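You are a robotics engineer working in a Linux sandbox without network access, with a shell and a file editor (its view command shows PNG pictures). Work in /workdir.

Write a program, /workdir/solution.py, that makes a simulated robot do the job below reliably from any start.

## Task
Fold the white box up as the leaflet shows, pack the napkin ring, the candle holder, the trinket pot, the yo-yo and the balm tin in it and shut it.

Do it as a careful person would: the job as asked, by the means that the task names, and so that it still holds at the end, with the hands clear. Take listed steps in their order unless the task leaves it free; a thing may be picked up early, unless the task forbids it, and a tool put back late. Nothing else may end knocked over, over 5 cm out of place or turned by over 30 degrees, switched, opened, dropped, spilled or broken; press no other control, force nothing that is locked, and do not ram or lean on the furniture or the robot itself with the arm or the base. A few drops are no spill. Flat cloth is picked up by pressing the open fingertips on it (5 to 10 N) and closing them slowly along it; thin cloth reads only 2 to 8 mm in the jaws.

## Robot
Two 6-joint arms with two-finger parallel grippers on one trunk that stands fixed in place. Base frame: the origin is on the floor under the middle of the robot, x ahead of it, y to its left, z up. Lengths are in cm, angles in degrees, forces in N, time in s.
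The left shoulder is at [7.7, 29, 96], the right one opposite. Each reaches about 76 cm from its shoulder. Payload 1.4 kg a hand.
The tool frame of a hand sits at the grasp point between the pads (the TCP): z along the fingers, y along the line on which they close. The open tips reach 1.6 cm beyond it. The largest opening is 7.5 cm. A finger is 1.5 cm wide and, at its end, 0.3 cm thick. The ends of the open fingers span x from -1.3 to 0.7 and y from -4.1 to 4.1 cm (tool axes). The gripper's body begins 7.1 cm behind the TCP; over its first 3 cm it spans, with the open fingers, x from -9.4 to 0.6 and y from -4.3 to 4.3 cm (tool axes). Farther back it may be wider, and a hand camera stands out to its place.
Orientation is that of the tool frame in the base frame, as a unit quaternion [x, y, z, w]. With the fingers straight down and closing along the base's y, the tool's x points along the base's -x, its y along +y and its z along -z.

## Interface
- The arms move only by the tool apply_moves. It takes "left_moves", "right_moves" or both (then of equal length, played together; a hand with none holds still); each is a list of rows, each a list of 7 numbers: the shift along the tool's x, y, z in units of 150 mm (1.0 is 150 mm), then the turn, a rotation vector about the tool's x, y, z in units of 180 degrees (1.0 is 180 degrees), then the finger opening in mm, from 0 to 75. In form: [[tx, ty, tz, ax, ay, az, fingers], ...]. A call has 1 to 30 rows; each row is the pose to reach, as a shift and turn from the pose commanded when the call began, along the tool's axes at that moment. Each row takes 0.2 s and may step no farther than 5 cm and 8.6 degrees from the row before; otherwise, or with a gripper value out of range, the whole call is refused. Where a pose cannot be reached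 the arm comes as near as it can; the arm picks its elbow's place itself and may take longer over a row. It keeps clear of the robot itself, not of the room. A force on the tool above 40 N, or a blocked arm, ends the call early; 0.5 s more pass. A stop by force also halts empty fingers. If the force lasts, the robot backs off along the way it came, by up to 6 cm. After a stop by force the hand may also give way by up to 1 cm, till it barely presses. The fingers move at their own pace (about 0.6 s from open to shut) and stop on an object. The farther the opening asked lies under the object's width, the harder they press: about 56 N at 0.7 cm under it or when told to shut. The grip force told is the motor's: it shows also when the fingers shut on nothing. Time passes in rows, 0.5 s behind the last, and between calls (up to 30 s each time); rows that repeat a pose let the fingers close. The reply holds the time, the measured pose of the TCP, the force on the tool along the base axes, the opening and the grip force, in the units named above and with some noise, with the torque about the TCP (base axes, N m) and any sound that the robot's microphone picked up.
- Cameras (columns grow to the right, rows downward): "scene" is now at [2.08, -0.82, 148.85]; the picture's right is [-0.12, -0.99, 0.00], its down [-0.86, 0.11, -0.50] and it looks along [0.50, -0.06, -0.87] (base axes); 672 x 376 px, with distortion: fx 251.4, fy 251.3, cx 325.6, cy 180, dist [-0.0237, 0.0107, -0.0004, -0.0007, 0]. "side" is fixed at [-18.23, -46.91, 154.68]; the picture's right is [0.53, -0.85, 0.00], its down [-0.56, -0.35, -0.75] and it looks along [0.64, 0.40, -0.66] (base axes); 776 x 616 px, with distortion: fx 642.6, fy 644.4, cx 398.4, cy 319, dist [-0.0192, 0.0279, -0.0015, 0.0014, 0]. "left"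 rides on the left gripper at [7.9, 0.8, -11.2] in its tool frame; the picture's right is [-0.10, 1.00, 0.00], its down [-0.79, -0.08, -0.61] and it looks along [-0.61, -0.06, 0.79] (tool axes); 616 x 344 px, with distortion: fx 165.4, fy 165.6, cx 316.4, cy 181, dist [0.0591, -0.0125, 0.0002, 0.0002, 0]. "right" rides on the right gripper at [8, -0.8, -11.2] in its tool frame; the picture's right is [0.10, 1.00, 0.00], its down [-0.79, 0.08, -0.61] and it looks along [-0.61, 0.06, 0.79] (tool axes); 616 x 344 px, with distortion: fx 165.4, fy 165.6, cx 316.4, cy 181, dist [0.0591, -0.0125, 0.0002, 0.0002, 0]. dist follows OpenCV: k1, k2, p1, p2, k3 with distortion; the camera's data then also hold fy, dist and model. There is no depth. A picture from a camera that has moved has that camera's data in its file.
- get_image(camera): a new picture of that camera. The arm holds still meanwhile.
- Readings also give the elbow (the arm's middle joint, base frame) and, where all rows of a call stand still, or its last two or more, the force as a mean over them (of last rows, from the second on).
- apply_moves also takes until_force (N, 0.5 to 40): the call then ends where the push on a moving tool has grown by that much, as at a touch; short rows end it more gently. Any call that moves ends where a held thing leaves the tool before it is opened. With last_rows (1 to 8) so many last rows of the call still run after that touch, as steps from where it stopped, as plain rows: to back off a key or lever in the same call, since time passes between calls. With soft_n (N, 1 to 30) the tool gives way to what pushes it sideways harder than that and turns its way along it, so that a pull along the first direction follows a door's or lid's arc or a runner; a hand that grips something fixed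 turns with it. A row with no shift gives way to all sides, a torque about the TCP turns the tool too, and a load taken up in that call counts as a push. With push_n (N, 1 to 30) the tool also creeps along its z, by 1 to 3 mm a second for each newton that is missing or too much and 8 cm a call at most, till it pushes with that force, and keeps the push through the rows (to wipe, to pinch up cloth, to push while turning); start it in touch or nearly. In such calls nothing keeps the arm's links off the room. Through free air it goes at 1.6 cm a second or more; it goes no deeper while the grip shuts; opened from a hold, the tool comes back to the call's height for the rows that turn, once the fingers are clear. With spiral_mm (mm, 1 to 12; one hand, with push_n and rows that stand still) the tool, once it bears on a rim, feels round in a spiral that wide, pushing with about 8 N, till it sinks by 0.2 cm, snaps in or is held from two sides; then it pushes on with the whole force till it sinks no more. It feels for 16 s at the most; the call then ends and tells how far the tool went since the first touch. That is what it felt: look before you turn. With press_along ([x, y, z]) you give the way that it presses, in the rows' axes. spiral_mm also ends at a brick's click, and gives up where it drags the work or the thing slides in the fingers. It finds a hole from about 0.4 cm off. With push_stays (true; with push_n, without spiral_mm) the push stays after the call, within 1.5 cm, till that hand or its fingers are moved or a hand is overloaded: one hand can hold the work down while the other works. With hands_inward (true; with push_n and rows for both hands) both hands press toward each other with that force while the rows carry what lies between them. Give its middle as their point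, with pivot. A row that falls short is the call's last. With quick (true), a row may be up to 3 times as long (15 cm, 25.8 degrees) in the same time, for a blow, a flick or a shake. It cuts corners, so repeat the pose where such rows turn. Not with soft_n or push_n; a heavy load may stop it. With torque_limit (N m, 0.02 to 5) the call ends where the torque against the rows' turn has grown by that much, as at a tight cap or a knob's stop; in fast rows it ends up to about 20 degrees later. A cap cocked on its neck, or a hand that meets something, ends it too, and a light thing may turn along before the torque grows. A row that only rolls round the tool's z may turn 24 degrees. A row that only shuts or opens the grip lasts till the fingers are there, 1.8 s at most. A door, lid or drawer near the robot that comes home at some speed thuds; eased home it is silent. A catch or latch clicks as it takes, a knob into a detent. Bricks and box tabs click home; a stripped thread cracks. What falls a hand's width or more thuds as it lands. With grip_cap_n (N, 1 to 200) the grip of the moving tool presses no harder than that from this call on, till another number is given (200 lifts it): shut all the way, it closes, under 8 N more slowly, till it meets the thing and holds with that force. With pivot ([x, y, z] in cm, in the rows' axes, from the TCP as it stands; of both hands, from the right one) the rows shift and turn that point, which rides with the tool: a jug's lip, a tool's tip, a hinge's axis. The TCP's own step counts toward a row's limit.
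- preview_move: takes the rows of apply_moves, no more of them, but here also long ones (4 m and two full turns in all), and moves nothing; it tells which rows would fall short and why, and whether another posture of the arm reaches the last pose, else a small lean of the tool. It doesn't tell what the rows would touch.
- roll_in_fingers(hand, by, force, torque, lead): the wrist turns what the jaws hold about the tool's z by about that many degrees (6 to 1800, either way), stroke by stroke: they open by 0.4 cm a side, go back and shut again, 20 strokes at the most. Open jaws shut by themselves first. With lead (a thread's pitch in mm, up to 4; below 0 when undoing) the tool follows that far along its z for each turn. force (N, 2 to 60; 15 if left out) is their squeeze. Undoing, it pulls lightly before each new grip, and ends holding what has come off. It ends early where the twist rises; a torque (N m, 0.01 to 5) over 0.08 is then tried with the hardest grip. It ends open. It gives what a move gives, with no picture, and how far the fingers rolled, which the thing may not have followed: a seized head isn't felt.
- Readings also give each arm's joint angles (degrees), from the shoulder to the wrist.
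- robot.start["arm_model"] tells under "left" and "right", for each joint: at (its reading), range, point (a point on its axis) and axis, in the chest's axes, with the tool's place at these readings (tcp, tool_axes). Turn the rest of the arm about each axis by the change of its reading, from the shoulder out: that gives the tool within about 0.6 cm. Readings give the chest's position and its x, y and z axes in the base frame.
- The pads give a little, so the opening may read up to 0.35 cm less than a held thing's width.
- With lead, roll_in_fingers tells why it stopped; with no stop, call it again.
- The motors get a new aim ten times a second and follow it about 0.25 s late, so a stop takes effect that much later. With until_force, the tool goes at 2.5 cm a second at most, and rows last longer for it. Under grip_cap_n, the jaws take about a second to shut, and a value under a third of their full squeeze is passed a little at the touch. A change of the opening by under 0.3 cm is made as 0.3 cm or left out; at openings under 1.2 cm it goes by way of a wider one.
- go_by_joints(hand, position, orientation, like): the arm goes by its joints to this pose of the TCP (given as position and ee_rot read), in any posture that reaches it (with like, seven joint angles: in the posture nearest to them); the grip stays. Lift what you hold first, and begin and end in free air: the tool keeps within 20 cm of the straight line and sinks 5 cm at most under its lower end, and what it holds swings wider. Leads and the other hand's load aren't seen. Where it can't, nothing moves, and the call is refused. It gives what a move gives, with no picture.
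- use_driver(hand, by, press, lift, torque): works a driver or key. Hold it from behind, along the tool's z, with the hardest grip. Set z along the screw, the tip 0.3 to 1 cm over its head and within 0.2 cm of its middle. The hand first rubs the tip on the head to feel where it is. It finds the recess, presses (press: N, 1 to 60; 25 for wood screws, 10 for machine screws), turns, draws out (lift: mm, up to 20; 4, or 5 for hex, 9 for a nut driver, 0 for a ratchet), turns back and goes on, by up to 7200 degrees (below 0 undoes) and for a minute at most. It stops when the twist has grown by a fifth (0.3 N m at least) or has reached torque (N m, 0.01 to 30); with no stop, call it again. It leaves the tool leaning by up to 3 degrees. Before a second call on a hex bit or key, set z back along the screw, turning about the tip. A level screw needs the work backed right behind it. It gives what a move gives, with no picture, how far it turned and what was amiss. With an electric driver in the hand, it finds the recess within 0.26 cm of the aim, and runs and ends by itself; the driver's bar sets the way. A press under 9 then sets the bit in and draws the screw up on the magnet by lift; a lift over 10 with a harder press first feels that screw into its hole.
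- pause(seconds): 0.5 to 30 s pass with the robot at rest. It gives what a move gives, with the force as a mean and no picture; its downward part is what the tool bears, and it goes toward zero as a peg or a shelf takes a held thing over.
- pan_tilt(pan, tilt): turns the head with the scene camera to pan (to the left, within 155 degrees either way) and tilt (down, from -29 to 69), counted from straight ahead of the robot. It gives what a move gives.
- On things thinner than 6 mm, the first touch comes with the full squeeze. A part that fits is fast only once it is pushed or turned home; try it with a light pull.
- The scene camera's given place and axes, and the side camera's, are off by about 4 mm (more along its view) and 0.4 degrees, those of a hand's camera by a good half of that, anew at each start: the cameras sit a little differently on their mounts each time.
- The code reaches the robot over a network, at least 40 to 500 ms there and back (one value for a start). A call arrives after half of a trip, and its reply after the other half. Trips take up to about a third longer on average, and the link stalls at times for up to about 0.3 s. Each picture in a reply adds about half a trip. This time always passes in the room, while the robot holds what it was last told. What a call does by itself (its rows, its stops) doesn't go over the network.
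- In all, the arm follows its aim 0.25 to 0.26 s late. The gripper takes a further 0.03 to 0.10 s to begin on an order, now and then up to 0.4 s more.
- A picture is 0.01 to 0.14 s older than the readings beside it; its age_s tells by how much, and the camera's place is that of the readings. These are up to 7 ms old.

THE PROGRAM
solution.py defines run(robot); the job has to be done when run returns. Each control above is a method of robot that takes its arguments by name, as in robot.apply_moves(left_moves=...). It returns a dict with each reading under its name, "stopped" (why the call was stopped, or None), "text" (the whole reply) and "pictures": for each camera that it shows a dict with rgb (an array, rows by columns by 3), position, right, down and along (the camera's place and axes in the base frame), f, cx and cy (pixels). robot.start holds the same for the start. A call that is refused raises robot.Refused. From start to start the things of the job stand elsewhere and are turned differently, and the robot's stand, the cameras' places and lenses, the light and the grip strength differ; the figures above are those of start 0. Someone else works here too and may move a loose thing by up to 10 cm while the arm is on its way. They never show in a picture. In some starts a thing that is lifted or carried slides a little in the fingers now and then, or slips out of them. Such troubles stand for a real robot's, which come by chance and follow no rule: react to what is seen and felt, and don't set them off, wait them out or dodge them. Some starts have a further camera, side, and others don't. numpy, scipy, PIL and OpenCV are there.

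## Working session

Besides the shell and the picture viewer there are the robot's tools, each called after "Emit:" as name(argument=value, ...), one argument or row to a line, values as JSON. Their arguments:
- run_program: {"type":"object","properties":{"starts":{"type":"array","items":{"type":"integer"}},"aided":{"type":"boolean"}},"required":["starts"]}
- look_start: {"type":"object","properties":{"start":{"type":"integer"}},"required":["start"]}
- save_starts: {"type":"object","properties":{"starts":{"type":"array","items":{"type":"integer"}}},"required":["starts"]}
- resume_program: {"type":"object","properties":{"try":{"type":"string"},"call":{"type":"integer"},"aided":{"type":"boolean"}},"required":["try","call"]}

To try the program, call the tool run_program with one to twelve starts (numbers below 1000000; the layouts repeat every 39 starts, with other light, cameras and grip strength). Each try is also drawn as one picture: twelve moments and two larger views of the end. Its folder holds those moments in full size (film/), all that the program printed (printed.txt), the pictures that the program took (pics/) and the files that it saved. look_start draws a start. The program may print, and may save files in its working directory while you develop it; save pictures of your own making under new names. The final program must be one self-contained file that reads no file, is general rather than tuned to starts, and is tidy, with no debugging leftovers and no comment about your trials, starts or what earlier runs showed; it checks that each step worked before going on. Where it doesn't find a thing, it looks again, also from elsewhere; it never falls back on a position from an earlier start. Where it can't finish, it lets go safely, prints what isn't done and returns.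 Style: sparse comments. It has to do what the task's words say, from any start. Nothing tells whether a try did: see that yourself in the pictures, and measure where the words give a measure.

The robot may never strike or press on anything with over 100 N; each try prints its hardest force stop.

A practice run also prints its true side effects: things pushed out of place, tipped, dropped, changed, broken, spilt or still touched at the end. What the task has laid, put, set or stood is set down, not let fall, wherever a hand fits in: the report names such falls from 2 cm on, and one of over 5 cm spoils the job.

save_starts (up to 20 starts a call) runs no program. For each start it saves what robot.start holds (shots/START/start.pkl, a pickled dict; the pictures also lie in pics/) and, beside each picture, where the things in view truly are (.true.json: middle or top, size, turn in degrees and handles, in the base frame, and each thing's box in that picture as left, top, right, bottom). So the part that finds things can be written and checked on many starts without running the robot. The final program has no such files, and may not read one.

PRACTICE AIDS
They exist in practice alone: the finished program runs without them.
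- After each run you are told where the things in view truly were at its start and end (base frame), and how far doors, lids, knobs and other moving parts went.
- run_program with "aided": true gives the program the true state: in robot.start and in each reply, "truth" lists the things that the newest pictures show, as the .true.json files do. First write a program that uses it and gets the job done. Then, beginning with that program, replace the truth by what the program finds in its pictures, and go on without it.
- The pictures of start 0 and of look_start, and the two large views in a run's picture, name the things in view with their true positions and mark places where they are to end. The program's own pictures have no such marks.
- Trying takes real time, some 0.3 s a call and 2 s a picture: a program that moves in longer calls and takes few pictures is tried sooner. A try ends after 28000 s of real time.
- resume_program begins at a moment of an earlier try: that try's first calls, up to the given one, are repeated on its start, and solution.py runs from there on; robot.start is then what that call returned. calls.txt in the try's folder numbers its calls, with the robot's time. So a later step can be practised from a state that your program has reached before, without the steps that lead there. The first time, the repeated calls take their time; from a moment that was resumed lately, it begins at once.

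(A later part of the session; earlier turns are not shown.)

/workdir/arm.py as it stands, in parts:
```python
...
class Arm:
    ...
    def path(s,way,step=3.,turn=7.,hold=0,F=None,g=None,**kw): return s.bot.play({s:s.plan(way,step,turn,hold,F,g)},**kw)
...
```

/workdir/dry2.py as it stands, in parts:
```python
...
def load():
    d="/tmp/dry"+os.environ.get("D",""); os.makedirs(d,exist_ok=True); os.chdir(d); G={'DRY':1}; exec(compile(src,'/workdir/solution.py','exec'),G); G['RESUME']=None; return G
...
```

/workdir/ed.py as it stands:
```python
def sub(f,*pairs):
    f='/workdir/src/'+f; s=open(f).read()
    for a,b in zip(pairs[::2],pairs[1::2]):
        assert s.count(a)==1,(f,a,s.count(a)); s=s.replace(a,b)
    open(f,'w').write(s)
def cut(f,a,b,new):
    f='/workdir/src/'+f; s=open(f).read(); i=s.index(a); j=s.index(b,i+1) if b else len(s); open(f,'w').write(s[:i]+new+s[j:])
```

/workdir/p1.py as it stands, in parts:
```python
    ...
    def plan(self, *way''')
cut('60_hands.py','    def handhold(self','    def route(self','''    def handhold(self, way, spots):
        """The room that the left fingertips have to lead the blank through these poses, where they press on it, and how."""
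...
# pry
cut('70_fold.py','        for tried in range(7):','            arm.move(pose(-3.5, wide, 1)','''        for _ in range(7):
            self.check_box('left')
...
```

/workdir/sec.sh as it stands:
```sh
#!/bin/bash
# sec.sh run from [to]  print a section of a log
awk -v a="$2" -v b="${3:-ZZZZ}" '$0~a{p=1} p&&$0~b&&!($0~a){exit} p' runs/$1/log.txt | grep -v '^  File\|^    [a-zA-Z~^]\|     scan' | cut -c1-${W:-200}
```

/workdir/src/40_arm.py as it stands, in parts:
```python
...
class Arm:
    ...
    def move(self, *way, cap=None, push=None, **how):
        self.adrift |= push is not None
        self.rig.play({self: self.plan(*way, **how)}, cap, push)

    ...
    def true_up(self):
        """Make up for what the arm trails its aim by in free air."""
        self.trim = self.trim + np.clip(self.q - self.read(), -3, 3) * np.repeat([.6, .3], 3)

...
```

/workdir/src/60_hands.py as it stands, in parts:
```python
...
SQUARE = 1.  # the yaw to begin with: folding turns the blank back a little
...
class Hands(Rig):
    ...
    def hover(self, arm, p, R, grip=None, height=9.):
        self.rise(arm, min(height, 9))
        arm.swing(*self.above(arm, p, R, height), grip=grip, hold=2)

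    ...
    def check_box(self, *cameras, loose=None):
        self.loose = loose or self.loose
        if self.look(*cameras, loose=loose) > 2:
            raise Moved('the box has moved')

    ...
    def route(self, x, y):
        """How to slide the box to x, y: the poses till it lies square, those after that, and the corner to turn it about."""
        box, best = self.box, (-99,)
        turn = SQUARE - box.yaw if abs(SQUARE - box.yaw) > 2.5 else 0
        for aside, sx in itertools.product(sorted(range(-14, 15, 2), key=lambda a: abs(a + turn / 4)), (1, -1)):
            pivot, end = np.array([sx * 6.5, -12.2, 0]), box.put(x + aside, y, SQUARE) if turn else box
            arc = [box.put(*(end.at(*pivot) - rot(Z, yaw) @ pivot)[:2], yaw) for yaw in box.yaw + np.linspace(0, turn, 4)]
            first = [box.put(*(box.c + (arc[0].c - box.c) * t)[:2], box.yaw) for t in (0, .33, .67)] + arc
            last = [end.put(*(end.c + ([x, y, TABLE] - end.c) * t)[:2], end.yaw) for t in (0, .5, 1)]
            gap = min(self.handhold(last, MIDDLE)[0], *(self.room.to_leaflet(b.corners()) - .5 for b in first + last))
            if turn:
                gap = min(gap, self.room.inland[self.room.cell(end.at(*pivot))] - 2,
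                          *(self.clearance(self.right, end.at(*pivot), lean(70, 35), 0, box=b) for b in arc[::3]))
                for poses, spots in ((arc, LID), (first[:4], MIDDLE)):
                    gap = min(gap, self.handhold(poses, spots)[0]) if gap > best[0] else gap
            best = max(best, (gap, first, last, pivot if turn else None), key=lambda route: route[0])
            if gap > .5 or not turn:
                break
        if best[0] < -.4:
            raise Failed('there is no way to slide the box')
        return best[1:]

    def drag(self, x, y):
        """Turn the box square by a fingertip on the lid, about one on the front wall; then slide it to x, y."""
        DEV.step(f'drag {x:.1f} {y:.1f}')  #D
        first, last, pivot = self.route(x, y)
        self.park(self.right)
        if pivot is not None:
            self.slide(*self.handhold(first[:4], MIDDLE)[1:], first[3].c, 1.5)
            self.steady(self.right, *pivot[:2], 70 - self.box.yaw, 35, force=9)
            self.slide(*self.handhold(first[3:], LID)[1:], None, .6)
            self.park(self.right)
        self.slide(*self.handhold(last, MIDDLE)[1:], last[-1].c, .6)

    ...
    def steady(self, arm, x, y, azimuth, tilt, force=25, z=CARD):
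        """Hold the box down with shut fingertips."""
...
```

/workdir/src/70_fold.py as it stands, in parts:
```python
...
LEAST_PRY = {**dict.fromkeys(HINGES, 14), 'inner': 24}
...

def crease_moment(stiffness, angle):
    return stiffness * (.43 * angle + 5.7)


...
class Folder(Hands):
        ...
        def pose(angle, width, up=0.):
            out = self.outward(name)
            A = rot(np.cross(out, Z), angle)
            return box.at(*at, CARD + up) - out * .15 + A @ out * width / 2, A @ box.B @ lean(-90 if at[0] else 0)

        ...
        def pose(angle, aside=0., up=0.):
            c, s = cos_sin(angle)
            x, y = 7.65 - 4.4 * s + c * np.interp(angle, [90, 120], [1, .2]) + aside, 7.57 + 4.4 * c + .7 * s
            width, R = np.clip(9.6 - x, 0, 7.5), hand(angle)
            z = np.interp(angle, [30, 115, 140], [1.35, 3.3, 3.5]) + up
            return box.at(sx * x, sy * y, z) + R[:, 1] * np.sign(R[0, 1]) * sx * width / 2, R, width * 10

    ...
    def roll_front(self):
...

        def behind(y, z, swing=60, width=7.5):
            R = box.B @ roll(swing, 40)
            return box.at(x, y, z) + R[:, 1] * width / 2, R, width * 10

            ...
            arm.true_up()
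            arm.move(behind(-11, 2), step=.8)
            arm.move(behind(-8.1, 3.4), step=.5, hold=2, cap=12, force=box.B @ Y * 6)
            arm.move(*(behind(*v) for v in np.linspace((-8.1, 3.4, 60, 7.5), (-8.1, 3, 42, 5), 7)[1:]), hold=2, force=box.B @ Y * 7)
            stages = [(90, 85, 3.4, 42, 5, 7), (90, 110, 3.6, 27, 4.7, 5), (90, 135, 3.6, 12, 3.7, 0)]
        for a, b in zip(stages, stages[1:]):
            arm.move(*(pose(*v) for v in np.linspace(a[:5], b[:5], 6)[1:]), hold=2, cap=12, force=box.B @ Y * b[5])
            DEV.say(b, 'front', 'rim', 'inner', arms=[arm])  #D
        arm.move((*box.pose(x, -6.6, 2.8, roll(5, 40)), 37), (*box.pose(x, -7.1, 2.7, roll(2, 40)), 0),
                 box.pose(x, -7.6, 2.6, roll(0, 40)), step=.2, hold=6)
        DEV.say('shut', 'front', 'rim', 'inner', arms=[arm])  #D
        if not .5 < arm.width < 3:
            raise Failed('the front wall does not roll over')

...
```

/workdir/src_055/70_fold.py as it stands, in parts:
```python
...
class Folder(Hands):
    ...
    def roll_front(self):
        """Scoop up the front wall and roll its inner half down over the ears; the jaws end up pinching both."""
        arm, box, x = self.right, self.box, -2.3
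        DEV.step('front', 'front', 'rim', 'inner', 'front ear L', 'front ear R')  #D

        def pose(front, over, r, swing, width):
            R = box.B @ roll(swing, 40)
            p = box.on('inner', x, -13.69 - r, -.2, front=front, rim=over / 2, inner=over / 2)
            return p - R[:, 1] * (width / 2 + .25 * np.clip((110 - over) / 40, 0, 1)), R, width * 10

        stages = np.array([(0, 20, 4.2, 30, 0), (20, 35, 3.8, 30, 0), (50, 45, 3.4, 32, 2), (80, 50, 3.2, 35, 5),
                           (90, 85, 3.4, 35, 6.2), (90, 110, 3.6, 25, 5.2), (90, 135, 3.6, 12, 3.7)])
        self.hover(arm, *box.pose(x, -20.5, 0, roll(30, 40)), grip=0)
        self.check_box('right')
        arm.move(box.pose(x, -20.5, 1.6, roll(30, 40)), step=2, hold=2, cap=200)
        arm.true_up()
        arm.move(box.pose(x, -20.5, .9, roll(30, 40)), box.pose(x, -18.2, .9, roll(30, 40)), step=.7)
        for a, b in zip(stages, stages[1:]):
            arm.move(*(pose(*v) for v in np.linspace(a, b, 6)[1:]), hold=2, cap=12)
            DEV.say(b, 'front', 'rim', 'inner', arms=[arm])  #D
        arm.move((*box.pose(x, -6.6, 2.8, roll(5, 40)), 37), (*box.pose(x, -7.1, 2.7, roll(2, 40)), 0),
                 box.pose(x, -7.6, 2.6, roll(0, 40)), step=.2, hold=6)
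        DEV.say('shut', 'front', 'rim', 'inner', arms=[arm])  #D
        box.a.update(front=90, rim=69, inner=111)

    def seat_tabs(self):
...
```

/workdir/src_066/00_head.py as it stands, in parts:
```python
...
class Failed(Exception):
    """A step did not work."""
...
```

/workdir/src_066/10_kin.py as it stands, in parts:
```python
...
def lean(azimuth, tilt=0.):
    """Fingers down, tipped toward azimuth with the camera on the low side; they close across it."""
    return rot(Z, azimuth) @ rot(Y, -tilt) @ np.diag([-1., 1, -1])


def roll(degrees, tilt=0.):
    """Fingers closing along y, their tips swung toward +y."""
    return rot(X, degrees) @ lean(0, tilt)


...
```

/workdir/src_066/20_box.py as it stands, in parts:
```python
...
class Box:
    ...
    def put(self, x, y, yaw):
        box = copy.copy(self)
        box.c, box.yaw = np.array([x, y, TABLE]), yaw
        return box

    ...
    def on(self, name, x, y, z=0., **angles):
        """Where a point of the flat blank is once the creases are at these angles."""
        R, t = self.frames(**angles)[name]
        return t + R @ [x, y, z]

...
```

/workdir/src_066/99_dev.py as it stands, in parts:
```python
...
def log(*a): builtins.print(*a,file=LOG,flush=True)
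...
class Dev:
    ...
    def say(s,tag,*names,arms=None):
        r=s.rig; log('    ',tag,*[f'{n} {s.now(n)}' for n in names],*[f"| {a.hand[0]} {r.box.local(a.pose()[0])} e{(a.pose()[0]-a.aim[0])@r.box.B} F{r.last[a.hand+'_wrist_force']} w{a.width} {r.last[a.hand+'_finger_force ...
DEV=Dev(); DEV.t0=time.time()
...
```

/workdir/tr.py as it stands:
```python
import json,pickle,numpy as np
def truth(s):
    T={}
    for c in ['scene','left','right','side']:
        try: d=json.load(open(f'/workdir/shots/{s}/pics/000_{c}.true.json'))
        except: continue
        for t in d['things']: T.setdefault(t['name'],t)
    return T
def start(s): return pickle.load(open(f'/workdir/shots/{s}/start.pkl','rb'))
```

View /workdir/runs/067_start8/film.png

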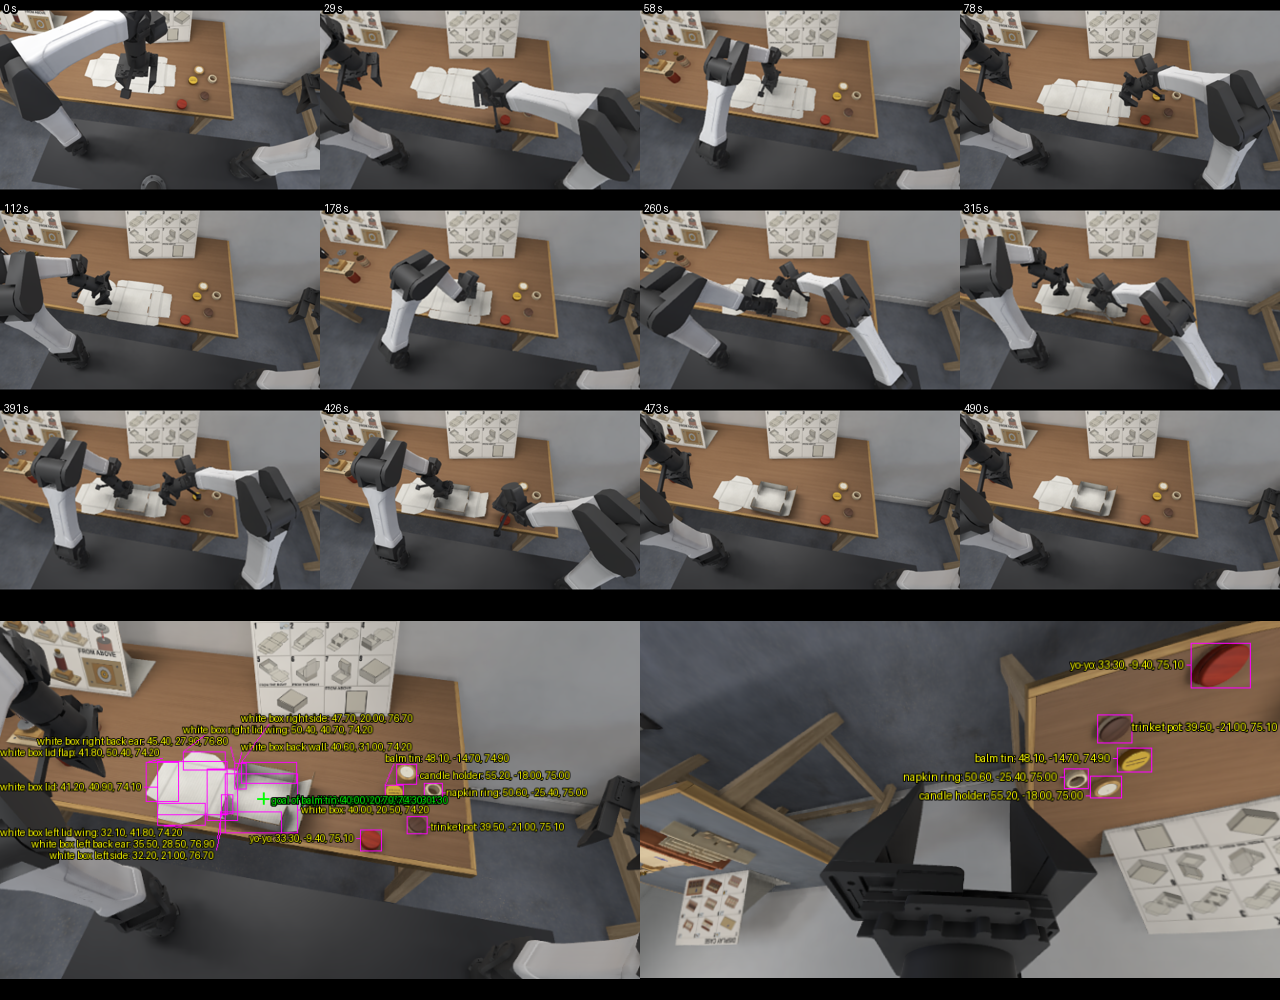

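```bash
cd /workdir && for s in 15 21 12 36 9 1 10 13 32; do echo "-- $s"; W=140 ./sec.sh 067_start$s '== front' '== seat' | grep -E '^     \((50|80|90, 85|90, 110)|look' | sed 's/F\[/ F[/' | cut -c1-150; done; for s in 3 6 44 7; do echo "-- 066 $s"; W=140 ./sec.sh 066_start$s '== front' '== seat' | grep -E '^     \((50|80|90, 85)' ; done
```

```text
-- 15
  poor look ('right',) 0.49 36 [0.08 0.05 1.25]
   #491 look s r 0.84/202 moved 0.11 [38.02 17.78] 2.5 err [-0.28 -1.02] -1.5 | front -1 (0.2) | inner 29 (26.8)
     (50, 45, 3.4, 32, 2, 0) front 32.5 rim 11.5 inner 60.3 | r [ -1.98 -12.93   7.23] e[ 0.32 -0.58 -0.22]  F[-0.2, -4.0, 3.1] w2.02 0.0 
     (80, 50, 3.2, 35, 5, 0) front 68.6 rim 11.7 inner 61.9 | r [-1.9  -8.91  7.17] e[0.4  0.05 0.33]  F[-2.2, -5.0, 3.1] w5.0 0.1 
     (90, 85, 3.4, 35, 6.2, 0) front 90.5 rim 11.8 inner 68.1 | r [-1.62 -6.08  5.28] e[0.68 0.67 0.89]  F[-1.6, -3.3, 4.2] w6.32 0.6 
     (90, 110, 3.6, 25, 5.2, 0) front 90.5 rim 12.8 inner 89.3 | r [-1.4  -5.72  4.38] e[0.9  0.53 0.87]  F[-0.5, -5.5, 4.7] w5.17 0.1 
-- 21
  poor look ('right',) 0.45 34 [0.08 0.04 1.19]
   #377 look s r 0.83/201 moved 0.11 [39.68 18.3 ] 0.8 err [ 1.08 -0.3 ] -0.2 | front -3 (0.1) | inner 35 (31.3)
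     (50, 45, 3.4, 32, 2, 0) front 30.8 rim 11.3 inner 64.4 | r [ -2.14 -12.81   7.25] e[ 0.16 -0.46 -0.2 ]  F[-1.7, -5.8, 0.9] w2.01 0.1 
     (80, 50, 3.2, 35, 5, 0) front 62.2 rim 11.7 inner 70.9 | r [-2.09 -9.04  7.09] e[ 0.21 -0.08  0.25]  F[-1.6, -3.5, 3.7] w4.99 0.1 
     (90, 85, 3.4, 35, 6.2, 0) front 86.3 rim 10.7 inner 76.5 | r [-1.91 -6.16  5.2 ] e[0.39 0.59 0.81]  F[-1.6, -2.9, 3.0] w6.29 0.6 
     (90, 110, 3.6, 25, 5.2, 0) front 90.5 rim 11.4 inner 93.2 | r [-1.68 -5.74  4.28] e[0.62 0.51 0.77]  F[-2.3, -5.3, 4.8] w5.15 0.4 
-- 12
  poor look ('right',) 0.47 35 [0.09 0.04 1.16]
   #417 look s r 0.84/223 moved 0.16 [39.56 19.06] -0.8 err [-0.24  0.66] 1.2 | front -2 (0.2) | inner 33 (29.9)
     (50, 45, 3.4, 32, 2, 0) front 32.0 rim 11.0 inner 62.7 | r [ -2.11 -12.89   7.22] e[ 0.19 -0.53 -0.24]  F[-3.0, -6.2, 1.5] w2.03 0.1 
     (80, 50, 3.2, 35, 5, 0) front 66.1 rim 11.7 inner 66.1 | r [-2.05 -8.96  7.1 ] e[0.25 0.01 0.25]  F[-2.9, -3.6, 3.9] w5.03 0.0 
     (90, 85, 3.4, 35, 6.2, 0) front 90.5 rim 11.3 inner 68.6 | r [-1.84 -6.02  5.3 ] e[0.46 0.73 0.91]  F[-2.0, -4.0, 4.1] w6.3 0.4 
     (90, 110, 3.6, 25, 5.2, 0) front 90.5 rim 12.1 inner 90.9 | r [-1.64 -5.83  4.29] e[0.66 0.43 0.78]  F[-1.7, -5.3, 4.3] w5.16 0.1 
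-- 36
  poor look ('right',) 0.73 53 [0.07 0.04 0.98]
   #406 look s r 0.90/217 moved 0.14 [40.16 18.61] -0.4 err [-0.04 -0.39] -0.4 | front -2 (0.1) | inner 36 (32.1)
     (50, 45, 3.4, 32, 2, 0) front 34.7 rim 10.4 inner 62.6 | r [ -2.06 -12.71   7.3 ] e[ 0.24 -0.35 -0.15]  F[-2.5, -5.7, 2.4] w1.95 0.1 
     (80, 50, 3.2, 35, 5, 0) front 69.8 rim 11.0 inner 65.2 | r [-2.06 -8.82  7.06] e[0.24 0.14 0.22]  F[-2.3, -2.8, 4.4] w5.02 0.2 
     (90, 85, 3.4, 35, 6.2, 0) front 90.5 rim 11.8 inner 71.1 | r [-1.84 -6.14  5.22] e[0.46 0.6  0.83]  F[-1.4, -4.1, 3.1] w6.24 0.0 
     (90, 110, 3.6, 25, 5.2, 0) front 90.5 rim 11.5 inner 91.7 | r [-1.68 -5.85  4.39] e[0.62 0.41 0.87]  F[-1.4, -4.4, 4.3] w5.21 0.0 
-- 9
  poor look ('right',) 0.56 45 [0.12 0.06 0.66]
   #344 look s r 0.86/219 moved 0.27 [39.35 18.74] 0.2 err [-0.65  0.24] 0.2 | front -2 (0.2) | inner 34 (30.6)
     (50, 45, 3.4, 32, 2, 0) front 31.3 rim 11.3 inner 63.4 | r [ -2.12 -12.94   7.11] e[ 0.18 -0.58 -0.34]  F[-2.5, -5.7, 1.5] w1.94 0.2 
     (80, 50, 3.2, 35, 5, 0) front 67.1 rim 11.6 inner 67.5 | r [-1.98 -9.02  7.  ] e[ 0.32 -0.06  0.15]  F[-2.7, -2.1, 3.8] w4.99 0.0 
     (90, 85, 3.4, 35, 6.2, 0) front 90.5 rim 11.2 inner 71.7 | r [-1.86 -6.2   5.13] e[0.44 0.54 0.74]  F[-0.4, -1.9, 4.4] w6.31 0.7 
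     (90, 110, 3.6, 25, 5.2, 0) front 90.1 rim 9.3 inner 99.3 | r [-1.64 -6.13  4.07] e[0.66 0.13 0.56]  F[-1.0, -1.3, 4.0] w5.19 0.6 
-- 1
  poor look ('right',) 0.69 52 [0.1  0.06 1.14]
   #348 look s r 0.90/231 moved 0.12 [39.45 18.81] 1.7 err [-0.75  1.01] 1.7 | front -2 (0.4) | inner 34 (30.1)
     (50, 45, 3.4, 32, 2, 0) front 31.6 rim 11.4 inner 63.2 | r [ -2.06 -12.94   7.09] e[ 0.24 -0.58 -0.36]  F[-3.5, -6.7, 3.1] w1.95 0.1 
     (80, 50, 3.2, 35, 5, 0) front 64.8 rim 11.6 inner 69.5 | r [-1.99 -9.03  7.02] e[ 0.31 -0.07  0.18]  F[-2.0, -3.3, 2.7] w5.04 0.0 
     (90, 85, 3.4, 35, 6.2, 0) front 90.5 rim 10.9 inner 71.2 | r [-1.81 -6.17  5.25] e[0.49 0.58 0.86]  F[-0.4, -1.4, 4.7] w6.23 0.2 
     (90, 110, 3.6, 25, 5.2, 0) front 90.5 rim 11.0 inner 93.8 | r [-1.58 -5.9   4.28] e[0.72 0.36 0.77]  F[-0.8, -3.3, 3.6] w5.27 0.3 
-- 10
  poor look ('right',) 0.88 73 [0.08 0.04 0.38]
   #400 look s r 0.96/236 moved 0.07 [39.54 17.88] 0.6 err [-0.76  0.38] 0.6 | front -0 (0.2) | inner 33 (31.7)
     (50, 45, 3.4, 32, 2, 0) front 33.4 rim 10.7 inner 63.5 | r [ -2.18 -12.74   7.19] e[ 0.12 -0.39 -0.26]  F[-2.1, -6.2, 1.7] w2.0 0.1 
     (80, 50, 3.2, 35, 5, 0) front 66.8 rim 11.5 inner 70.5 | r [-2.06 -8.92  6.78] e[ 0.24  0.04 -0.06]  F[-2.6, -4.9, 4.1] w5.02 0.0 
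     (90, 85, 3.4, 35, 6.2, 0) front 90.5 rim 11.2 inner 73.5 | r [-1.98 -6.    5.08] e[0.32 0.75 0.68]  F[-1.8, -3.1, 5.1] w6.23 0.2 
     (90, 110, 3.6, 25, 5.2, 0) front 90.5 rim 11.1 inner 96.1 | r [-1.72 -5.83  4.1 ] e[0.58 0.43 0.59]  F[-2.1, -5.3, 4.0] w5.1 0.0 
-- 13
  poor look ('right',) 0.49 38 [0.09 0.05 1.19]
   #379 look s r 0.84/211 moved 0.15 [39.5  18.85] 0.3 err [-1.    0.45] 0.3 | front -2 (0.2) | inner 35 (31.7)
     (50, 45, 3.4, 32, 2, 0) front 31.7 rim 10.4 inner 62.5 | r [ -2.06 -12.98   7.26] e[ 0.24 -0.63 -0.2 ]  F[-1.8, -6.1, 1.4] w1.97 0.1 
     (80, 50, 3.2, 35, 5, 0) front 66.5 rim 11.5 inner 66.8 | r [-1.99 -8.96  7.13] e[0.31 0.01 0.28]  F[-3.2, -4.4, 3.2] w5.02 0.1 
     (90, 85, 3.4, 35, 6.2, 0) front 90.5 rim 11.1 inner 69.2 | r [-1.84 -6.14  5.36] e[0.46 0.61 0.97]  F[-2.4, -3.2, 3.8] w6.23 0.3 
     (90, 110, 3.6, 25, 5.2, 0) front 90.4 rim 11.9 inner 92.0 | r [-1.54 -5.83  4.35] e[0.76 0.42 0.84]  F[-0.7, -4.3, 4.9] w5.1 0.9 
-- 32
  poor look ('right',) 0.47 36 [0.06 0.04 1.08]
   #354 look s r 0.84/203 moved 0.08 [39.56 22.03] 0.2 err [-0.84  0.33] 0.2 | front -3 (0.2) | inner 32 (28.6)
     (50, 45, 3.4, 32, 2, 0) front 34.6 rim 11.1 inner 58.7 | r [ -2.2  -12.85   7.33] e[ 0.1  -0.49 -0.13]  F[-1.3, -4.5, 3.2] w1.94 0.1 
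     (80, 50, 3.2, 35, 5, 0) front 71.6 rim 11.1 inner 59.2 | r [-2.06 -8.93  7.1 ] e[0.24 0.03 0.26]  F[-2.8, -4.5, 3.6] w5.0 0.1 
     (90, 85, 3.4, 35, 6.2, 0) front 90.5 rim 13.0 inner 65.3 | r [-1.96 -6.17  5.42] e[0.34 0.58 1.02]  F[-1.6, -3.4, 4.4] w6.21 0.6 
     (90, 110, 3.6, 25, 5.2, 0) front 90.5 rim 12.8 inner 85.9 | r [-1.58 -5.76  4.58] e[0.72 0.5  1.07]  F[-1.5, -5.1, 2.9] w5.34 0.6 
-- 066 3
     (50, 45, 3.4, 32, 2, 0) front 33.9 rim 14.5 inner 60.3 | r [ -2.21 -12.65   7.37] e[ 0.09 -0.29 -0.08] F[-0.7, -4.7, 2.1] w2.02 0.0 
     (80, 50, 3.2, 35, 5, 0) front 71.4 rim 11.8 inner 61.0 | r [-2.06 -8.76  7.12] e[0.24 0.2  0.28] F[-2.9, -4.5, 3.8] w5.01 0.1 
     (90, 85, 3.4, 35, 6.2, 0) front 90.5 rim 12.6 inner 68.2 | r [-1.89 -5.99  5.27] e[0.41 0.76 0.88] F[-1.2, -3.2, 5.8] w6.22 0.4 
-- 066 6
     (50, 45, 3.4, 32, 2, 0) front 32.4 rim 14.8 inner 58.4 | r [ -2.16 -12.89   7.38] e[ 0.14 -0.53 -0.07] F[-2.8, -6.5, 3.2] w2.01 0.1 
     (80, 50, 3.2, 35, 5, 0) front 70.2 rim 11.7 inner 61.4 | r [-2.06 -8.87  7.31] e[0.24 0.09 0.47] F[-1.7, -4.1, 4.0] w4.98 0.1 
     (90, 85, 3.4, 35, 6.2, 0) front 90.5 rim 12.6 inner 69.8 | r [-1.87 -6.06  5.32] e[0.43 0.68 0.93] F[-2.0, -2.9, 4.1] w6.31 0.2 
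-- 066 44
     (50, 45, 3.4, 32, 2, 0) front 32.5 rim 14.9 inner 59.9 | r [ -1.98 -12.78   7.34] e[ 0.32 -0.42 -0.11] F[-3.0, -7.2, 3.3] w1.96 0.1 
     (80, 50, 3.2, 35, 5, 0) front 70.9 rim 11.6 inner 59.6 | r [-1.84 -8.87  7.27] e[0.46 0.09 0.43] F[-3.2, -5.7, 3.4] w5.0 0.1 
     (90, 85, 3.4, 35, 6.2, 0) front 90.5 rim 12.8 inner 67.3 | r [-1.73 -6.12  5.37] e[0.57 0.63 0.98] F[-1.0, -4.1, 4.0] w6.24 0.0 
-- 066 7
     (50, 45, 3.4, 32, 2, 0) front 28.7 rim 15.3 inner 63.2 | r [ -2.08 -12.91   7.2 ] e[ 0.22 -0.55 -0.25] F[-1.8, -5.2, 2.8] w1.94 0.0 
     (80, 50, 3.2, 35, 5, 0) front 64.6 rim 14.4 inner 67.6 | r [-1.96 -8.96  7.05] e[0.34 0.   0.21] F[-2.0, -4.7, 3.0] w5.0 0.0 
     (90, 85, 3.4, 35, 6.2, 0) front 90.5 rim 13.7 inner 70.6 | r [-1.79 -6.15  5.12] e[0.51 0.59 0.73] F[-1.5, -6.0, 4.5] w6.23 0.6 
```

```bash
cd /workdir && cat > /tmp/a.py <<'E'
import sys; sys.path.insert(0,'/workdir')
from dry2 import load
import numpy as np
G=load(); globals().update(G)
box=Box(); box.c=np.zeros(3)
def AB(front, over, r, swing, width,*_):
    R = roll(swing, 40); p = box.on('inner', -2.3, -13.69 - r, -.2, front=front, rim=over / 2, inner=over / 2)
    c=p - R[:, 1] * (width / 2 + .25 * np.clip((110 - over) / 40, 0, 1))
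    return (c+R[:,1]*width/2)[1:], (c-R[:,1]*width/2)[1:]
for s in [(0, 28, 4.1, 30, 0, 0), (20, 38, 3.8, 30, 0, 0), (50, 45, 3.4, 32, 2, 0), (80, 50, 3.2, 35, 5, 0),(90, 85, 3.4, 35, 6.2, 0), (90, 110, 3.6, 25, 5.2, 0), (90, 135, 3.6, 12, 3.7, 0),None,
  (0,28,3.9,30,0),(12,50,3.4,30,0),(36,62,3.3,32,2),(66,68,3.2,42,5.2),(90,80,3.3,40,5.6),(90,110,3.6,25,5.1)]:
    print(s,*(AB(*s) if s else ''))
E
python3 /tmp/a.py; cat build.sh; sed -n 290,296p runs/067_start8/calls.txt | cut -c1-120
```

```text
(0, 28, 4.1, 30, 0, 0) [-17.6    1.94] [-17.6    1.94]
(20, 38, 3.8, 30, 0, 0) [-15.63   5.31] [-15.63   5.31]
(50, 45, 3.4, 32, 2, 0) [-11.51   7.98] [-13.2    6.92]
(80, 50, 3.2, 35, 5, 0) [-6.92  8.28] [-11.01   5.41]
(90, 85, 3.4, 35, 6.2, 0) [-4.21  6.17] [-9.28  2.61]
(90, 110, 3.6, 25, 5.2, 0) [-3.9   4.61] [-8.61  2.41]
(90, 135, 3.6, 12, 3.7, 0) [-4.59  3.12] [-8.21  2.35]
None
(0, 28, 3.9, 30, 0) [-17.42   1.84] [-17.42   1.84]
(12, 50, 3.4, 30, 0) [-15.43   4.4 ] [-15.43   4.4 ]
(36, 62, 3.3, 32, 2) [-12.25   6.94] [-13.95   5.88]
(66, 68, 3.2, 42, 5.2) [-7.97  7.76] [-11.84   4.28]
(90, 80, 3.3, 40, 5.6) [-4.4   6.43] [-8.69  2.83]
(90, 110, 3.6, 25, 5.1) [-3.9   4.61] [-8.52  2.46]
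#!/bin/bash
# build.sh [extra.py|-] [try tapeidx]   dev build;  build.sh final
cd /workdir
if [ "$1" = final ]; then cat src/[0-8]*.py | grep -v '#D$' > solution.py; exit; fi
cat src/[0-8]*.py > solution.py
if [ -n "$1" ] && [ "$1" != - ]; then cat $1 >> solution.py; fi
if [ -n "$2" ]; then echo "RESUME=('$2',$3)" >> solution.py; else echo "RESUME=None" >> solution.py; fi
cat src/99_dev.py >> solution.py
290 421.8 s apply_moves
291 421.8 s get_image
292 422.0 s get_image
293 425.8 s apply_moves
294 425.8 s get_image
295 425.9 s get_image
296 428.1 s apply_moves
```

```bash
cd /workdir && python3 - <<'E'
from ed import *
cut('70_fold.py','        def behind(y, z,','        arm.move((*box.pose(x, -6.6, 2.8','''        self.hover(arm, *box.pose(x, -20.5, 0, roll(30, 40)), grip=0)
        self.check_box('right', loose={'front': (-4, 100), 'inner': (0, 125)})
        if box.a['front'] + box.a['inner'] < LEAST_PRY['inner'] - 2:
            raise Failed('the inner wall lies too flat')
        arm.move(box.pose(x, -20.5, 1.9, roll(30, 40)), step=2, hold=2, cap=200)
        arm.true_up()
        arm.move(box.pose(x, -20.5, 1.3, roll(30, 40)), box.pose(x, -18, 1.3, roll(30, 40)), step=.7)
        for a, b in zip(ROLLING, ROLLING[1:]):
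            # a wall that has been rolled before stands half up, and the finger behind it has to push
            push = b[5] * (box.a['front'] > 20)
            arm.move(*(pose(*v) for v in np.linspace(a[:5], b[:5], 6)[1:]), hold=2, cap=12, force=box.B @ Y * push)
            DEV.say(b, 'front', 'rim', 'inner', arms=[arm])  #D
''')
sub('70_fold.py','''

def crease_moment''','''# the front wall's angle, the inner wall's against it, where a finger lies on that, the hand's roll, its opening, its push
ROLLING = [(0, 28, 3.9, 30, 0, 0), (12, 50, 3.4, 30, 0, 0), (36, 62, 3.3, 32, 2, 0), (66, 68, 3.2, 45, 6.2, 1),
           (90, 80, 3.3, 40, 5.6, 6), (90, 110, 3.6, 25, 5.1, 4), (90, 135, 3.6, 12, 3.7, 0)]


def crease_moment''')
sub('60_hands.py','''        for aside, sx in itertools.product(sorted(range(-14, 15, 2), key=lambda a: abs(a + turn / 4)), (1, -1)):
            pivot, end = np.array([sx * 6.5, -12.2, 0]), box.put(x + aside, y, SQUARE) if turn else box
''','''        pivots = [(6.5, -12.2, 35), (-6.5, -12.2, 35)] if box.a['front'] < 8 else [(0, -2, 15), (0, 0, 5)]
        for aside, (*at, tilt) in itertools.product(sorted(range(-14, 15, 2), key=lambda a: abs(a + turn / 4)), pivots):
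            pivot, end = np.array([*at, 0]), box.put(x + aside, y, SQUARE) if turn else box
''','lean(70, 35), 0, box=b)','lean(70, tilt), 0, box=b)','pivot if turn else None)','(*at, tilt) if turn else None)',
'self.steady(self.right, *pivot[:2], 70 - self.box.yaw, 35, force=9)','self.steady(self.right, *pivot[:2], 70 - self.box.yaw, pivot[2], force=9)',
'and the corner to turn it about','and the point to turn it about','about one on the front wall;','about one near the front;')
E
W=200 ./sec.sh 067_start15 '== pry flap' '== steady' | head -90
```

```text
== pry flap #618 t=1087 real=1162
   #620 look l 0.92/200 moved 0.34 [36.93 -0.92] -0.2 err [-0.87 -0.72] -2.2
     shut flap 0.2 | l [-0.09 30.   -0.23] e[-0.09  0.15 -0.39] F[3.1, 0.6, 15.5] w4.15 10.8 
     15 flap 19.3 | l [-0.08 29.77  0.46] e[-0.08  0.11 -0.38] F[-1.4, 2.4, 13.8] w4.1 8.3 
     30 flap 34.1 | l [-0.12 29.53  1.01] e[-0.12  0.08 -0.33] F[-1.1, 3.8, 12.5] w3.94 8.6 
     44 flap 48.0 | l [-0.12 29.18  1.39] e[-0.12  0.03 -0.35] F[1.6, 4.9, 13.9] w3.93 7.9 
     reckoned 18 flap 19.6 | l [-0.08 31.6   7.36] e[-0.08  0.2   0.09] F[-0.8, -0.6, -1.7] w7.5 0.1 
== tow 34.7 -1.5 #629 t=1108 real=1185
   #633 look r 0.94/220 moved 0.46 [36.93 -1.32] 0.0 err [-0.87 -1.22] -2.0
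     pinched front 89.5 rim 85.4 inner 95.1 | r [-2.41 -7.52  3.62] e[-0.11  0.03  0.02] F[-1.3, -0.6, 3.8] w0.94 17.6 
   #637 look s 0.99/238 moved 0.29 [37.02 -1.12] 0.4 err [-0.78 -0.92] -1.6
     towed front 89.5 rim 85.4 inner 95.1 | r [-2.29 -7.66  3.73] e[0.14 0.07 0.13] F[3.4, 1.7, -1.4] w0.94 17.5 
   #639 look s 0.99/232 moved 0.44 [35.06 -1.58] -0.3 err [-0.84 -0.88] -1.3
== pry wing R #643 t=1131 real=1207
   #645 look l 0.97/168 moved 0.28 [34.92 -1.44] -0.6 err [-0.98 -0.74] -1.6
     shut wing R 0.2 | l [ 9.46 20.33 -0.28] e[ 0.19 -0.17 -0.44] F[0.8, 0.2, 15.2] w4.45 11.7 
     15 wing R 19.7 | l [ 9.24 20.33  0.45] e[ 0.04 -0.17 -0.43] F[1.3, -0.9, 17.1] w4.39 7.9 
     30 wing R 6.3 | l [ 8.29 20.29  0.5 ] e[-0.68 -0.21 -0.91] F[1.2, 1.2, 8.6] w1.99 0.2 
     reckoned 6 wing R 6.3 | l [10.81 20.52  7.32] e[0.02 0.02 0.04] F[-7.3, 1.5, 0.5] w7.5 0.1 
   #655 look l 0.98/166 moved 0.27 [35.06 -1.44] -1.1 err [-0.84 -0.74] -2.1
     shut wing R 7.9 | l [ 9.41 20.28 -0.28] e[ 0.14 -0.22 -0.44] F[1.2, 1.1, 15.3] w4.27 12.8 
     15 wing R 27.4 | l [ 9.17 20.34  0.47] e[ 0.06 -0.16 -0.38] F[2.2, 0.0, 16.1] w4.18 8.7 
     30 wing R 41.5 | l [ 8.95 20.35  0.95] e[ 0.05 -0.15 -0.42] F[1.1, 1.2, 17.0] w3.93 14.4 
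     44 wing R 55.9 | l [ 8.48 20.41  1.34] e[-0.11 -0.09 -0.44] F[-1.0, 0.9, 15.7] w3.89 11.9 
     reckoned 22 wing R 24.5 | l [10.91 20.5   7.3 ] e[0.12 0.   0.03] F[-6.4, 2.3, -0.2] w7.5 0.1 
== tow 37.2 -1.5 #664 t=1172 real=1259
   #668 look r 0.81/189 moved 0.43 [34.91 -1.81] -1.3 err [-0.99 -1.11] -1.3
     pinched front 89.6 rim 83.9 inner 96.5 | r [-2.21 -7.6   3.63] e[ 0.09 -0.05  0.03] F[-3.5, -2.0, 3.4] w0.94 14.7 
   #672 look s 0.99/225 moved 0.38 [35.15 -1.6 ] -1.0 err [-0.85 -0.9 ] -1.0
     towed front 89.6 rim 83.8 inner 96.6 | r [-2.54 -7.73  3.69] e[0.02 0.02 0.09] F[-4.8, -2.1, 1.7] w0.94 14.6 
   #674 look s 0.99/240 moved 0.15 [37.1  -1.46] 0.2 err [-0.8  -0.96] -1.8
== pry wing L #678 t=1196 real=1279
   #680 look l 0.98/156 moved 0.39 [36.87 -1.3 ] -0.2 err [-1.03 -0.8 ] -2.2
     shut wing L 0.3 | l [-9.79 20.51 -0.21] e[-0.52  0.01 -0.37] F[-1.3, 1.3, 15.1] w3.89 9.4 
     15 wing L 0.1 | l [-9.16 20.25  0.28] e[-0.23 -0.25 -0.53] F[-1.1, 0.8, 5.1] w1.77 0.0 
     reckoned 3 wing L 0.1 | l [-10.88  20.48   7.23] e[-0.09 -0.02 -0.04] F[2.2, -1.2, -0.4] w7.5 0.0 
   #689 look l 0.96/136 moved 0.79 [36.53 -1.25] 1.5 err [-1.17 -0.75] -1.5
     shut wing L 0.6 | l [-9.84 20.4  -0.15] e[-0.57 -0.1  -0.31] F[-0.6, -1.5, 10.5] w3.6 7.7 
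     15 wing L 0.0 | l [-9.01 20.16  0.21] e[-0.22 -0.34 -0.55] F[-1.6, 0.6, 4.4] w1.22 0.0 
     reckoned 3 wing L 0.0 | l [-10.88  20.43   7.24] e[-0.08 -0.07 -0.03] F[0.4, -1.2, -1.2] w7.5 0.1 
   #698 look l 0.98/142 moved 0.48 [36.48 -1.16] 3.0 err [-1.02 -0.66] -2.0
     shut wing L 0.0 | l [-9.77 20.35 -0.14] e[-0.5  -0.15 -0.31] F[2.2, -0.9, 9.1] w3.93 13.2 
     15 wing L 0.1 | l [-9.12 20.21  0.34] e[-0.17 -0.29 -0.47] F[-3.0, 1.0, 3.5] w2.28 0.1 
     reckoned 3 wing L 0.1 | l [-10.74  20.41   7.23] e[ 0.05 -0.09 -0.04] F[2.9, -1.8, -0.5] w7.46 0.1 
   #707 look l 0.97/138 moved 0.65 [36.22 -1.16] 4.6 err [-1.08 -0.76] -2.4
     shut wing L 0.0 | l [-9.66 20.47 -0.18] e[-0.39 -0.03 -0.34] F[1.0, -1.8, 12.9] w3.94 14.8 
     15 wing L 0.0 | l [-9.12 20.21  0.35] e[-0.16 -0.29 -0.46] F[-3.4, 0.7, 2.0] w2.06 0.1 
     reckoned 3 wing L 0.0 | l [-10.76  20.38   7.19] e[ 0.03 -0.12 -0.08] F[2.1, -1.3, 0.6] w7.46 0.2 
   #716 look l 0.99/145 moved 0.40 [36.08 -1.19] 5.6 err [-1.12 -0.69] -2.4
     shut wing L 0.1 | l [-9.63 20.44 -0.17] e[-0.36 -0.06 -0.34] F[1.2, -3.0, 12.1] w3.94 14.2 
     15 wing L 0.1 | l [-9.19 20.17  0.36] e[-0.24 -0.33 -0.45] F[-1.6, 1.8, 3.8] w2.31 0.1 
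     reckoned 3 wing L 0.1 | l [-10.85  20.53   7.22] e[-0.06  0.03 -0.05] F[1.7, -0.4, -0.1] w7.5 0.1 
   #725 look l 0.98/138 moved 0.62 [35.88 -1.2 ] 7.3 err [-1.12 -0.7 ] -1.7
     shut wing L 0.1 | l [-9.83 20.43 -0.16] e[-0.56 -0.07 -0.32] F[0.5, 0.9, 8.7] w3.94 12.6 
     15 wing L 0.1 | l [-9.12 20.03  0.34] e[-0.17 -0.47 -0.47] F[-1.9, 1.6, 1.7] w2.18 0.1 
     reckoned 3 wing L 0.1 | l [-10.88  20.56   7.16] e[-0.09  0.06 -0.12] F[3.6, -1.9, -1.0] w7.5 0.0 
   #734 look l 0.97/142 moved 0.57 [35.71 -1.12] 8.9 err [-1.09 -0.62] -2.1
     shut wing L 0.3 | l [-9.75 20.41 -0.16] e[-0.48 -0.09 -0.32] F[1.2, -1.4, 14.5] w3.89 10.0 
     15 wing L 0.1 | l [-9.14 20.13  0.34] e[-0.22 -0.37 -0.47] F[-1.5, 1.1, 4.3] w2.11 0.1 
     reckoned 3 wing L 0.1 | l [-10.86  20.59   7.25] e[-0.07  0.09 -0.02] F[1.6, -2.7, -1.5] w7.45 0.1 
  FAILED Failed('the wing L does not come up')
   #750 look s 1.00/266 moved 0.69 [35.77 -1.32] 10.7 err [-0.83 -0.82] -1.3
== tow 37.2 -1.5 #750 t=1320 real=1383
   #752 look r 0.92/211 moved 0.40 [35.73 -1.7 ] 10.7 err [-0.87 -1.2 ] -1.3
     pinched front 89.6 rim 82.5 inner 97.9 | r [-2.26 -7.62  3.59] e[ 0.04 -0.07 -0.01] F[-4.1, -3.7, 2.7] w0.94 14.0 
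   #756 look s 1.00/226 moved 0.32 [35.81 -1.53] 11.2 err [-0.79 -0.83] -1.8
     towed front 89.6 rim 82.4 inner 98.0 | r [-2.6  -7.74  3.62] e[-0.12 -0.05  0.02] F[-3.8, -3.4, -0.1] w0.94 14.2 
   #758 look s 0.99/235 moved 0.41 [37.02 -1.58] 0.8 err [-0.78 -0.98] -1.2
== pry wing L #762 t=1340 real=1402
   #764 look l 0.98/154 moved 0.45 [36.81 -1.36] 0.3 err [-0.99 -0.76] -1.7
     shut wing L 0.1 | l [-9.81 20.54 -0.22] e[-0.54  0.04 -0.39] F[-1.5, 1.2, 13.5] w3.94 14.4 
     15 wing L 0.1 | l [-9.2 20.3  0.3] e[-0.24 -0.2  -0.51] F[-1.1, 0.5, 4.9] w1.97 0.0 
     reckoned 3 wing L 0.1 | l [-10.94  20.45   7.01] e[-0.14 -0.05 -0.26] F[3.6, -1.7, 0.2] w7.5 0.1 
   #773 look l 0.95/135 moved 0.81 [36.52 -1.33] 2.4 err [-1.08 -0.63] -1.6
     shut wing L 0.3 | l [-9.84 20.4  -0.17] e[-0.57 -0.1  -0.33] F[1.1, -2.0, 13.6] w3.79 9.7 
     15 wing L 0.0 | l [-8.7  19.91  0.12] e[ 0.18 -0.59 -0.67] F[-1.4, 1.3, 2.9] w0.0 22.9 
     reckoned 3 wing L 0.0 | l [-10.95  20.52   7.19] e[-0.16  0.02 -0.08] F[2.6, -2.0, -1.4] w7.5 0.0 
   #782 look l 0.98/139 moved 0.58 [36.3 -1.4] 3.8 err [-1.1 -0.8] -2.2
     shut wing L 0.2 | l [-9.79 20.38 -0.19] e[-0.52 -0.12 -0.35] F[1.7, -2.0, 12.2] w3.79 9.5 
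     15 wing L 0.1 | l [-8.95 20.25  0.25] e[-0.07 -0.25 -0.54] F[-0.2, 0.9, 5.9] w1.48 0.1 
     reckoned 3 wing L 0.0 | l [-10.97  20.54   7.23] e[-0.18  0.04 -0.04] F[2.7, -2.2, -0.7] w7.5 0.0 
   #791 look l 0.98/140 moved 0.49 [36.17 -1.33] 5.2 err [-1.03 -0.73] -1.8
     shut wing L 0.6 | l [-9.74 20.35 -0.18] e[-0.47 -0.15 -0.34] F[0.1, -1.6, 12.5] w3.77 12.2 
     15 wing L -0.0 | l [-8.72 19.7   0.12] e[ 0.15 -0.8  -0.66] F[-0.5, 0.2, 0.3] w0.0 40.6 
     reckoned 3 wing L 0.0 | l [-10.92  20.46   7.22] e[-0.13 -0.04 -0.05] F[2.2, -2.7, 0.1] w7.5 0.0 
   #800 look l 0.97/138 moved 0.42 [36.05 -1.31] 6.4 err [-1.05 -0.71] -1.6
     shut wing L 0.2 | l [-9.66 20.39 -0.2 ] e[-0.39 -0.11 -0.36] F[-1.4, -0.1, 13.2] w3.94 14.4 
     15 wing L 0.0 | l [-9.16 20.2   0.38] e[-0.21 -0.3  -0.43] F[-2.7, 1.5, 4.5] w2.67 0.0 
     reckoned 3 wing L 0.1 | l [-10.78  20.31   7.06] e[ 0.02 -0.19 -0.21] F[2.2, -2.2, -0.3] w7.48 0.0 
   #809 look l 0.99/144 moved 0.42 [35.93 -1.27] 7.5 err [-1.07 -0.67] -1.5
```

```bash
cd /workdir && cat > t10.py <<'E'
import glob,re,collections,sys
L={'side L':5.12,'side R':5.12,'inner':5.06,'wing L':4.3,'wing R':4.3,'flap':4.25}
D=collections.defaultdict(list)
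for f in sorted(sum((glob.glob(f'runs/{r}_start*/log.txt') for r in sys.argv[1:]),[])):
    cur=None
    for l in open(f):
        m=re.match(r'     (shut|15|30|44) (side L|side R|inner|wing L|wing R|flap) (\S+) \| l \[(.*?)\] e\[(.*?)\] F\[(.*?)\] w(\S+)',l)
        if m and 'est' not in l:
            if m[1]=='shut': cur=[f[5:-8].replace('_start',':'),float(m[3]),float(m[7])-L[m[2]],float(m[5].split()[2]),float(m[6].split(',')[2]),0]; D[m[2]].append(cur)
            elif cur: cur[5]=max(cur[5],float(m[3])-cur[1]) 
for k,v in D.items():
    v=[x for x in v if x[1]<3]
    print(k); print('  ok ',' '.join(f'{x[2]:.2f}' for x in sorted(v,key=lambda x:x[2]) if x[5]>38)); print('  bad',' '.join(f'{x[2]:.2f}({x[5]:.0f})' for x in sorted(v,key=lambda x:x[2]) if x[5]<=38))
E
python3 t10.py 065 066 067
```

```text
inner
  ok  -0.51 -0.36 -0.34 -0.30 -0.24 -0.24 -0.20 -0.16 -0.13 -0.13 -0.13 -0.12 -0.12 -0.10 -0.09 -0.08 -0.07 -0.06 -0.04 -0.04 -0.02 0.02 0.03 0.11
  bad 
side R
  ok  -0.53 -0.51 -0.50 -0.50 -0.49 -0.37 -0.36 -0.35 -0.29 -0.26 -0.18 -0.16 -0.15 -0.14 -0.11 -0.10 -0.10 -0.08 -0.08 -0.06 0.09 0.14
  bad -0.74(0) -0.54(0) -0.04(18) 0.08(19) 0.10(0)
side L
  ok  -0.68 -0.56 -0.56 -0.56 -0.55 -0.51 -0.42 -0.40 -0.38 -0.38 -0.38 -0.36 -0.33 -0.30 -0.15 -0.10 -0.08 0.03
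  bad -0.88(0) -0.85(0) -0.81(0) -0.81(0) -0.81(0) -0.79(0) -0.79(0) -0.77(0) -0.74(0) -0.69(18) -0.65(17) -0.55(0) -0.55(0) -0.43(18) -0.04(19) 0.00(19) 0.33(3) 0.34(20) 0.45(20)
flap
  ok  -0.31 -0.20 -0.16 -0.15 -0.10 -0.07 -0.06 -0.04 -0.03 -0.03 -0.03 0.01 0.03 0.04 0.07 0.08 0.17 0.18 0.21
  bad 0.03(19) 0.17(20) 0.26(4)
wing R
  ok  -0.41 -0.25 -0.20 -0.12 -0.08 0.07 0.07 0.10 0.11 0.14 0.16
  bad -0.38(18) -0.05(19) -0.01(19) 0.13(18) 0.13(19) 0.15(20) 0.21(20) 0.24(20) 0.29(20) 0.32(20) 0.44(20)
wing L
  ok  -0.26 -0.24 -0.21 -0.17 -0.17 -0.14 -0.12 -0.11 -0.06 -0.04 0.12
  bad -0.70(0) -0.68(0) -0.61(0) -0.61(0) -0.53(0) -0.53(0) -0.53(0) -0.51(0) -0.51(0) -0.44(0) -0.41(0) -0.41(0) -0.41(0) -0.41(0) -0.39(0) -0.37(18) -0.37(0) -0.37(0) -0.37(0) -0.36(18) -0.36(0) -0.36(18) -0.36(0) -0.36(0) -0.36(0) -0.36(0) -0.36(0) -0.36(0) -0.36(0) -0.36(0) -0.36(0) -0.36(0) -0.36(18) -0.35(18) -0.34(0) -0.19(0) -0.17(18) 0.06(19) 0.08(2) 0.09(20) 0.30(20) 0.31(20)
```

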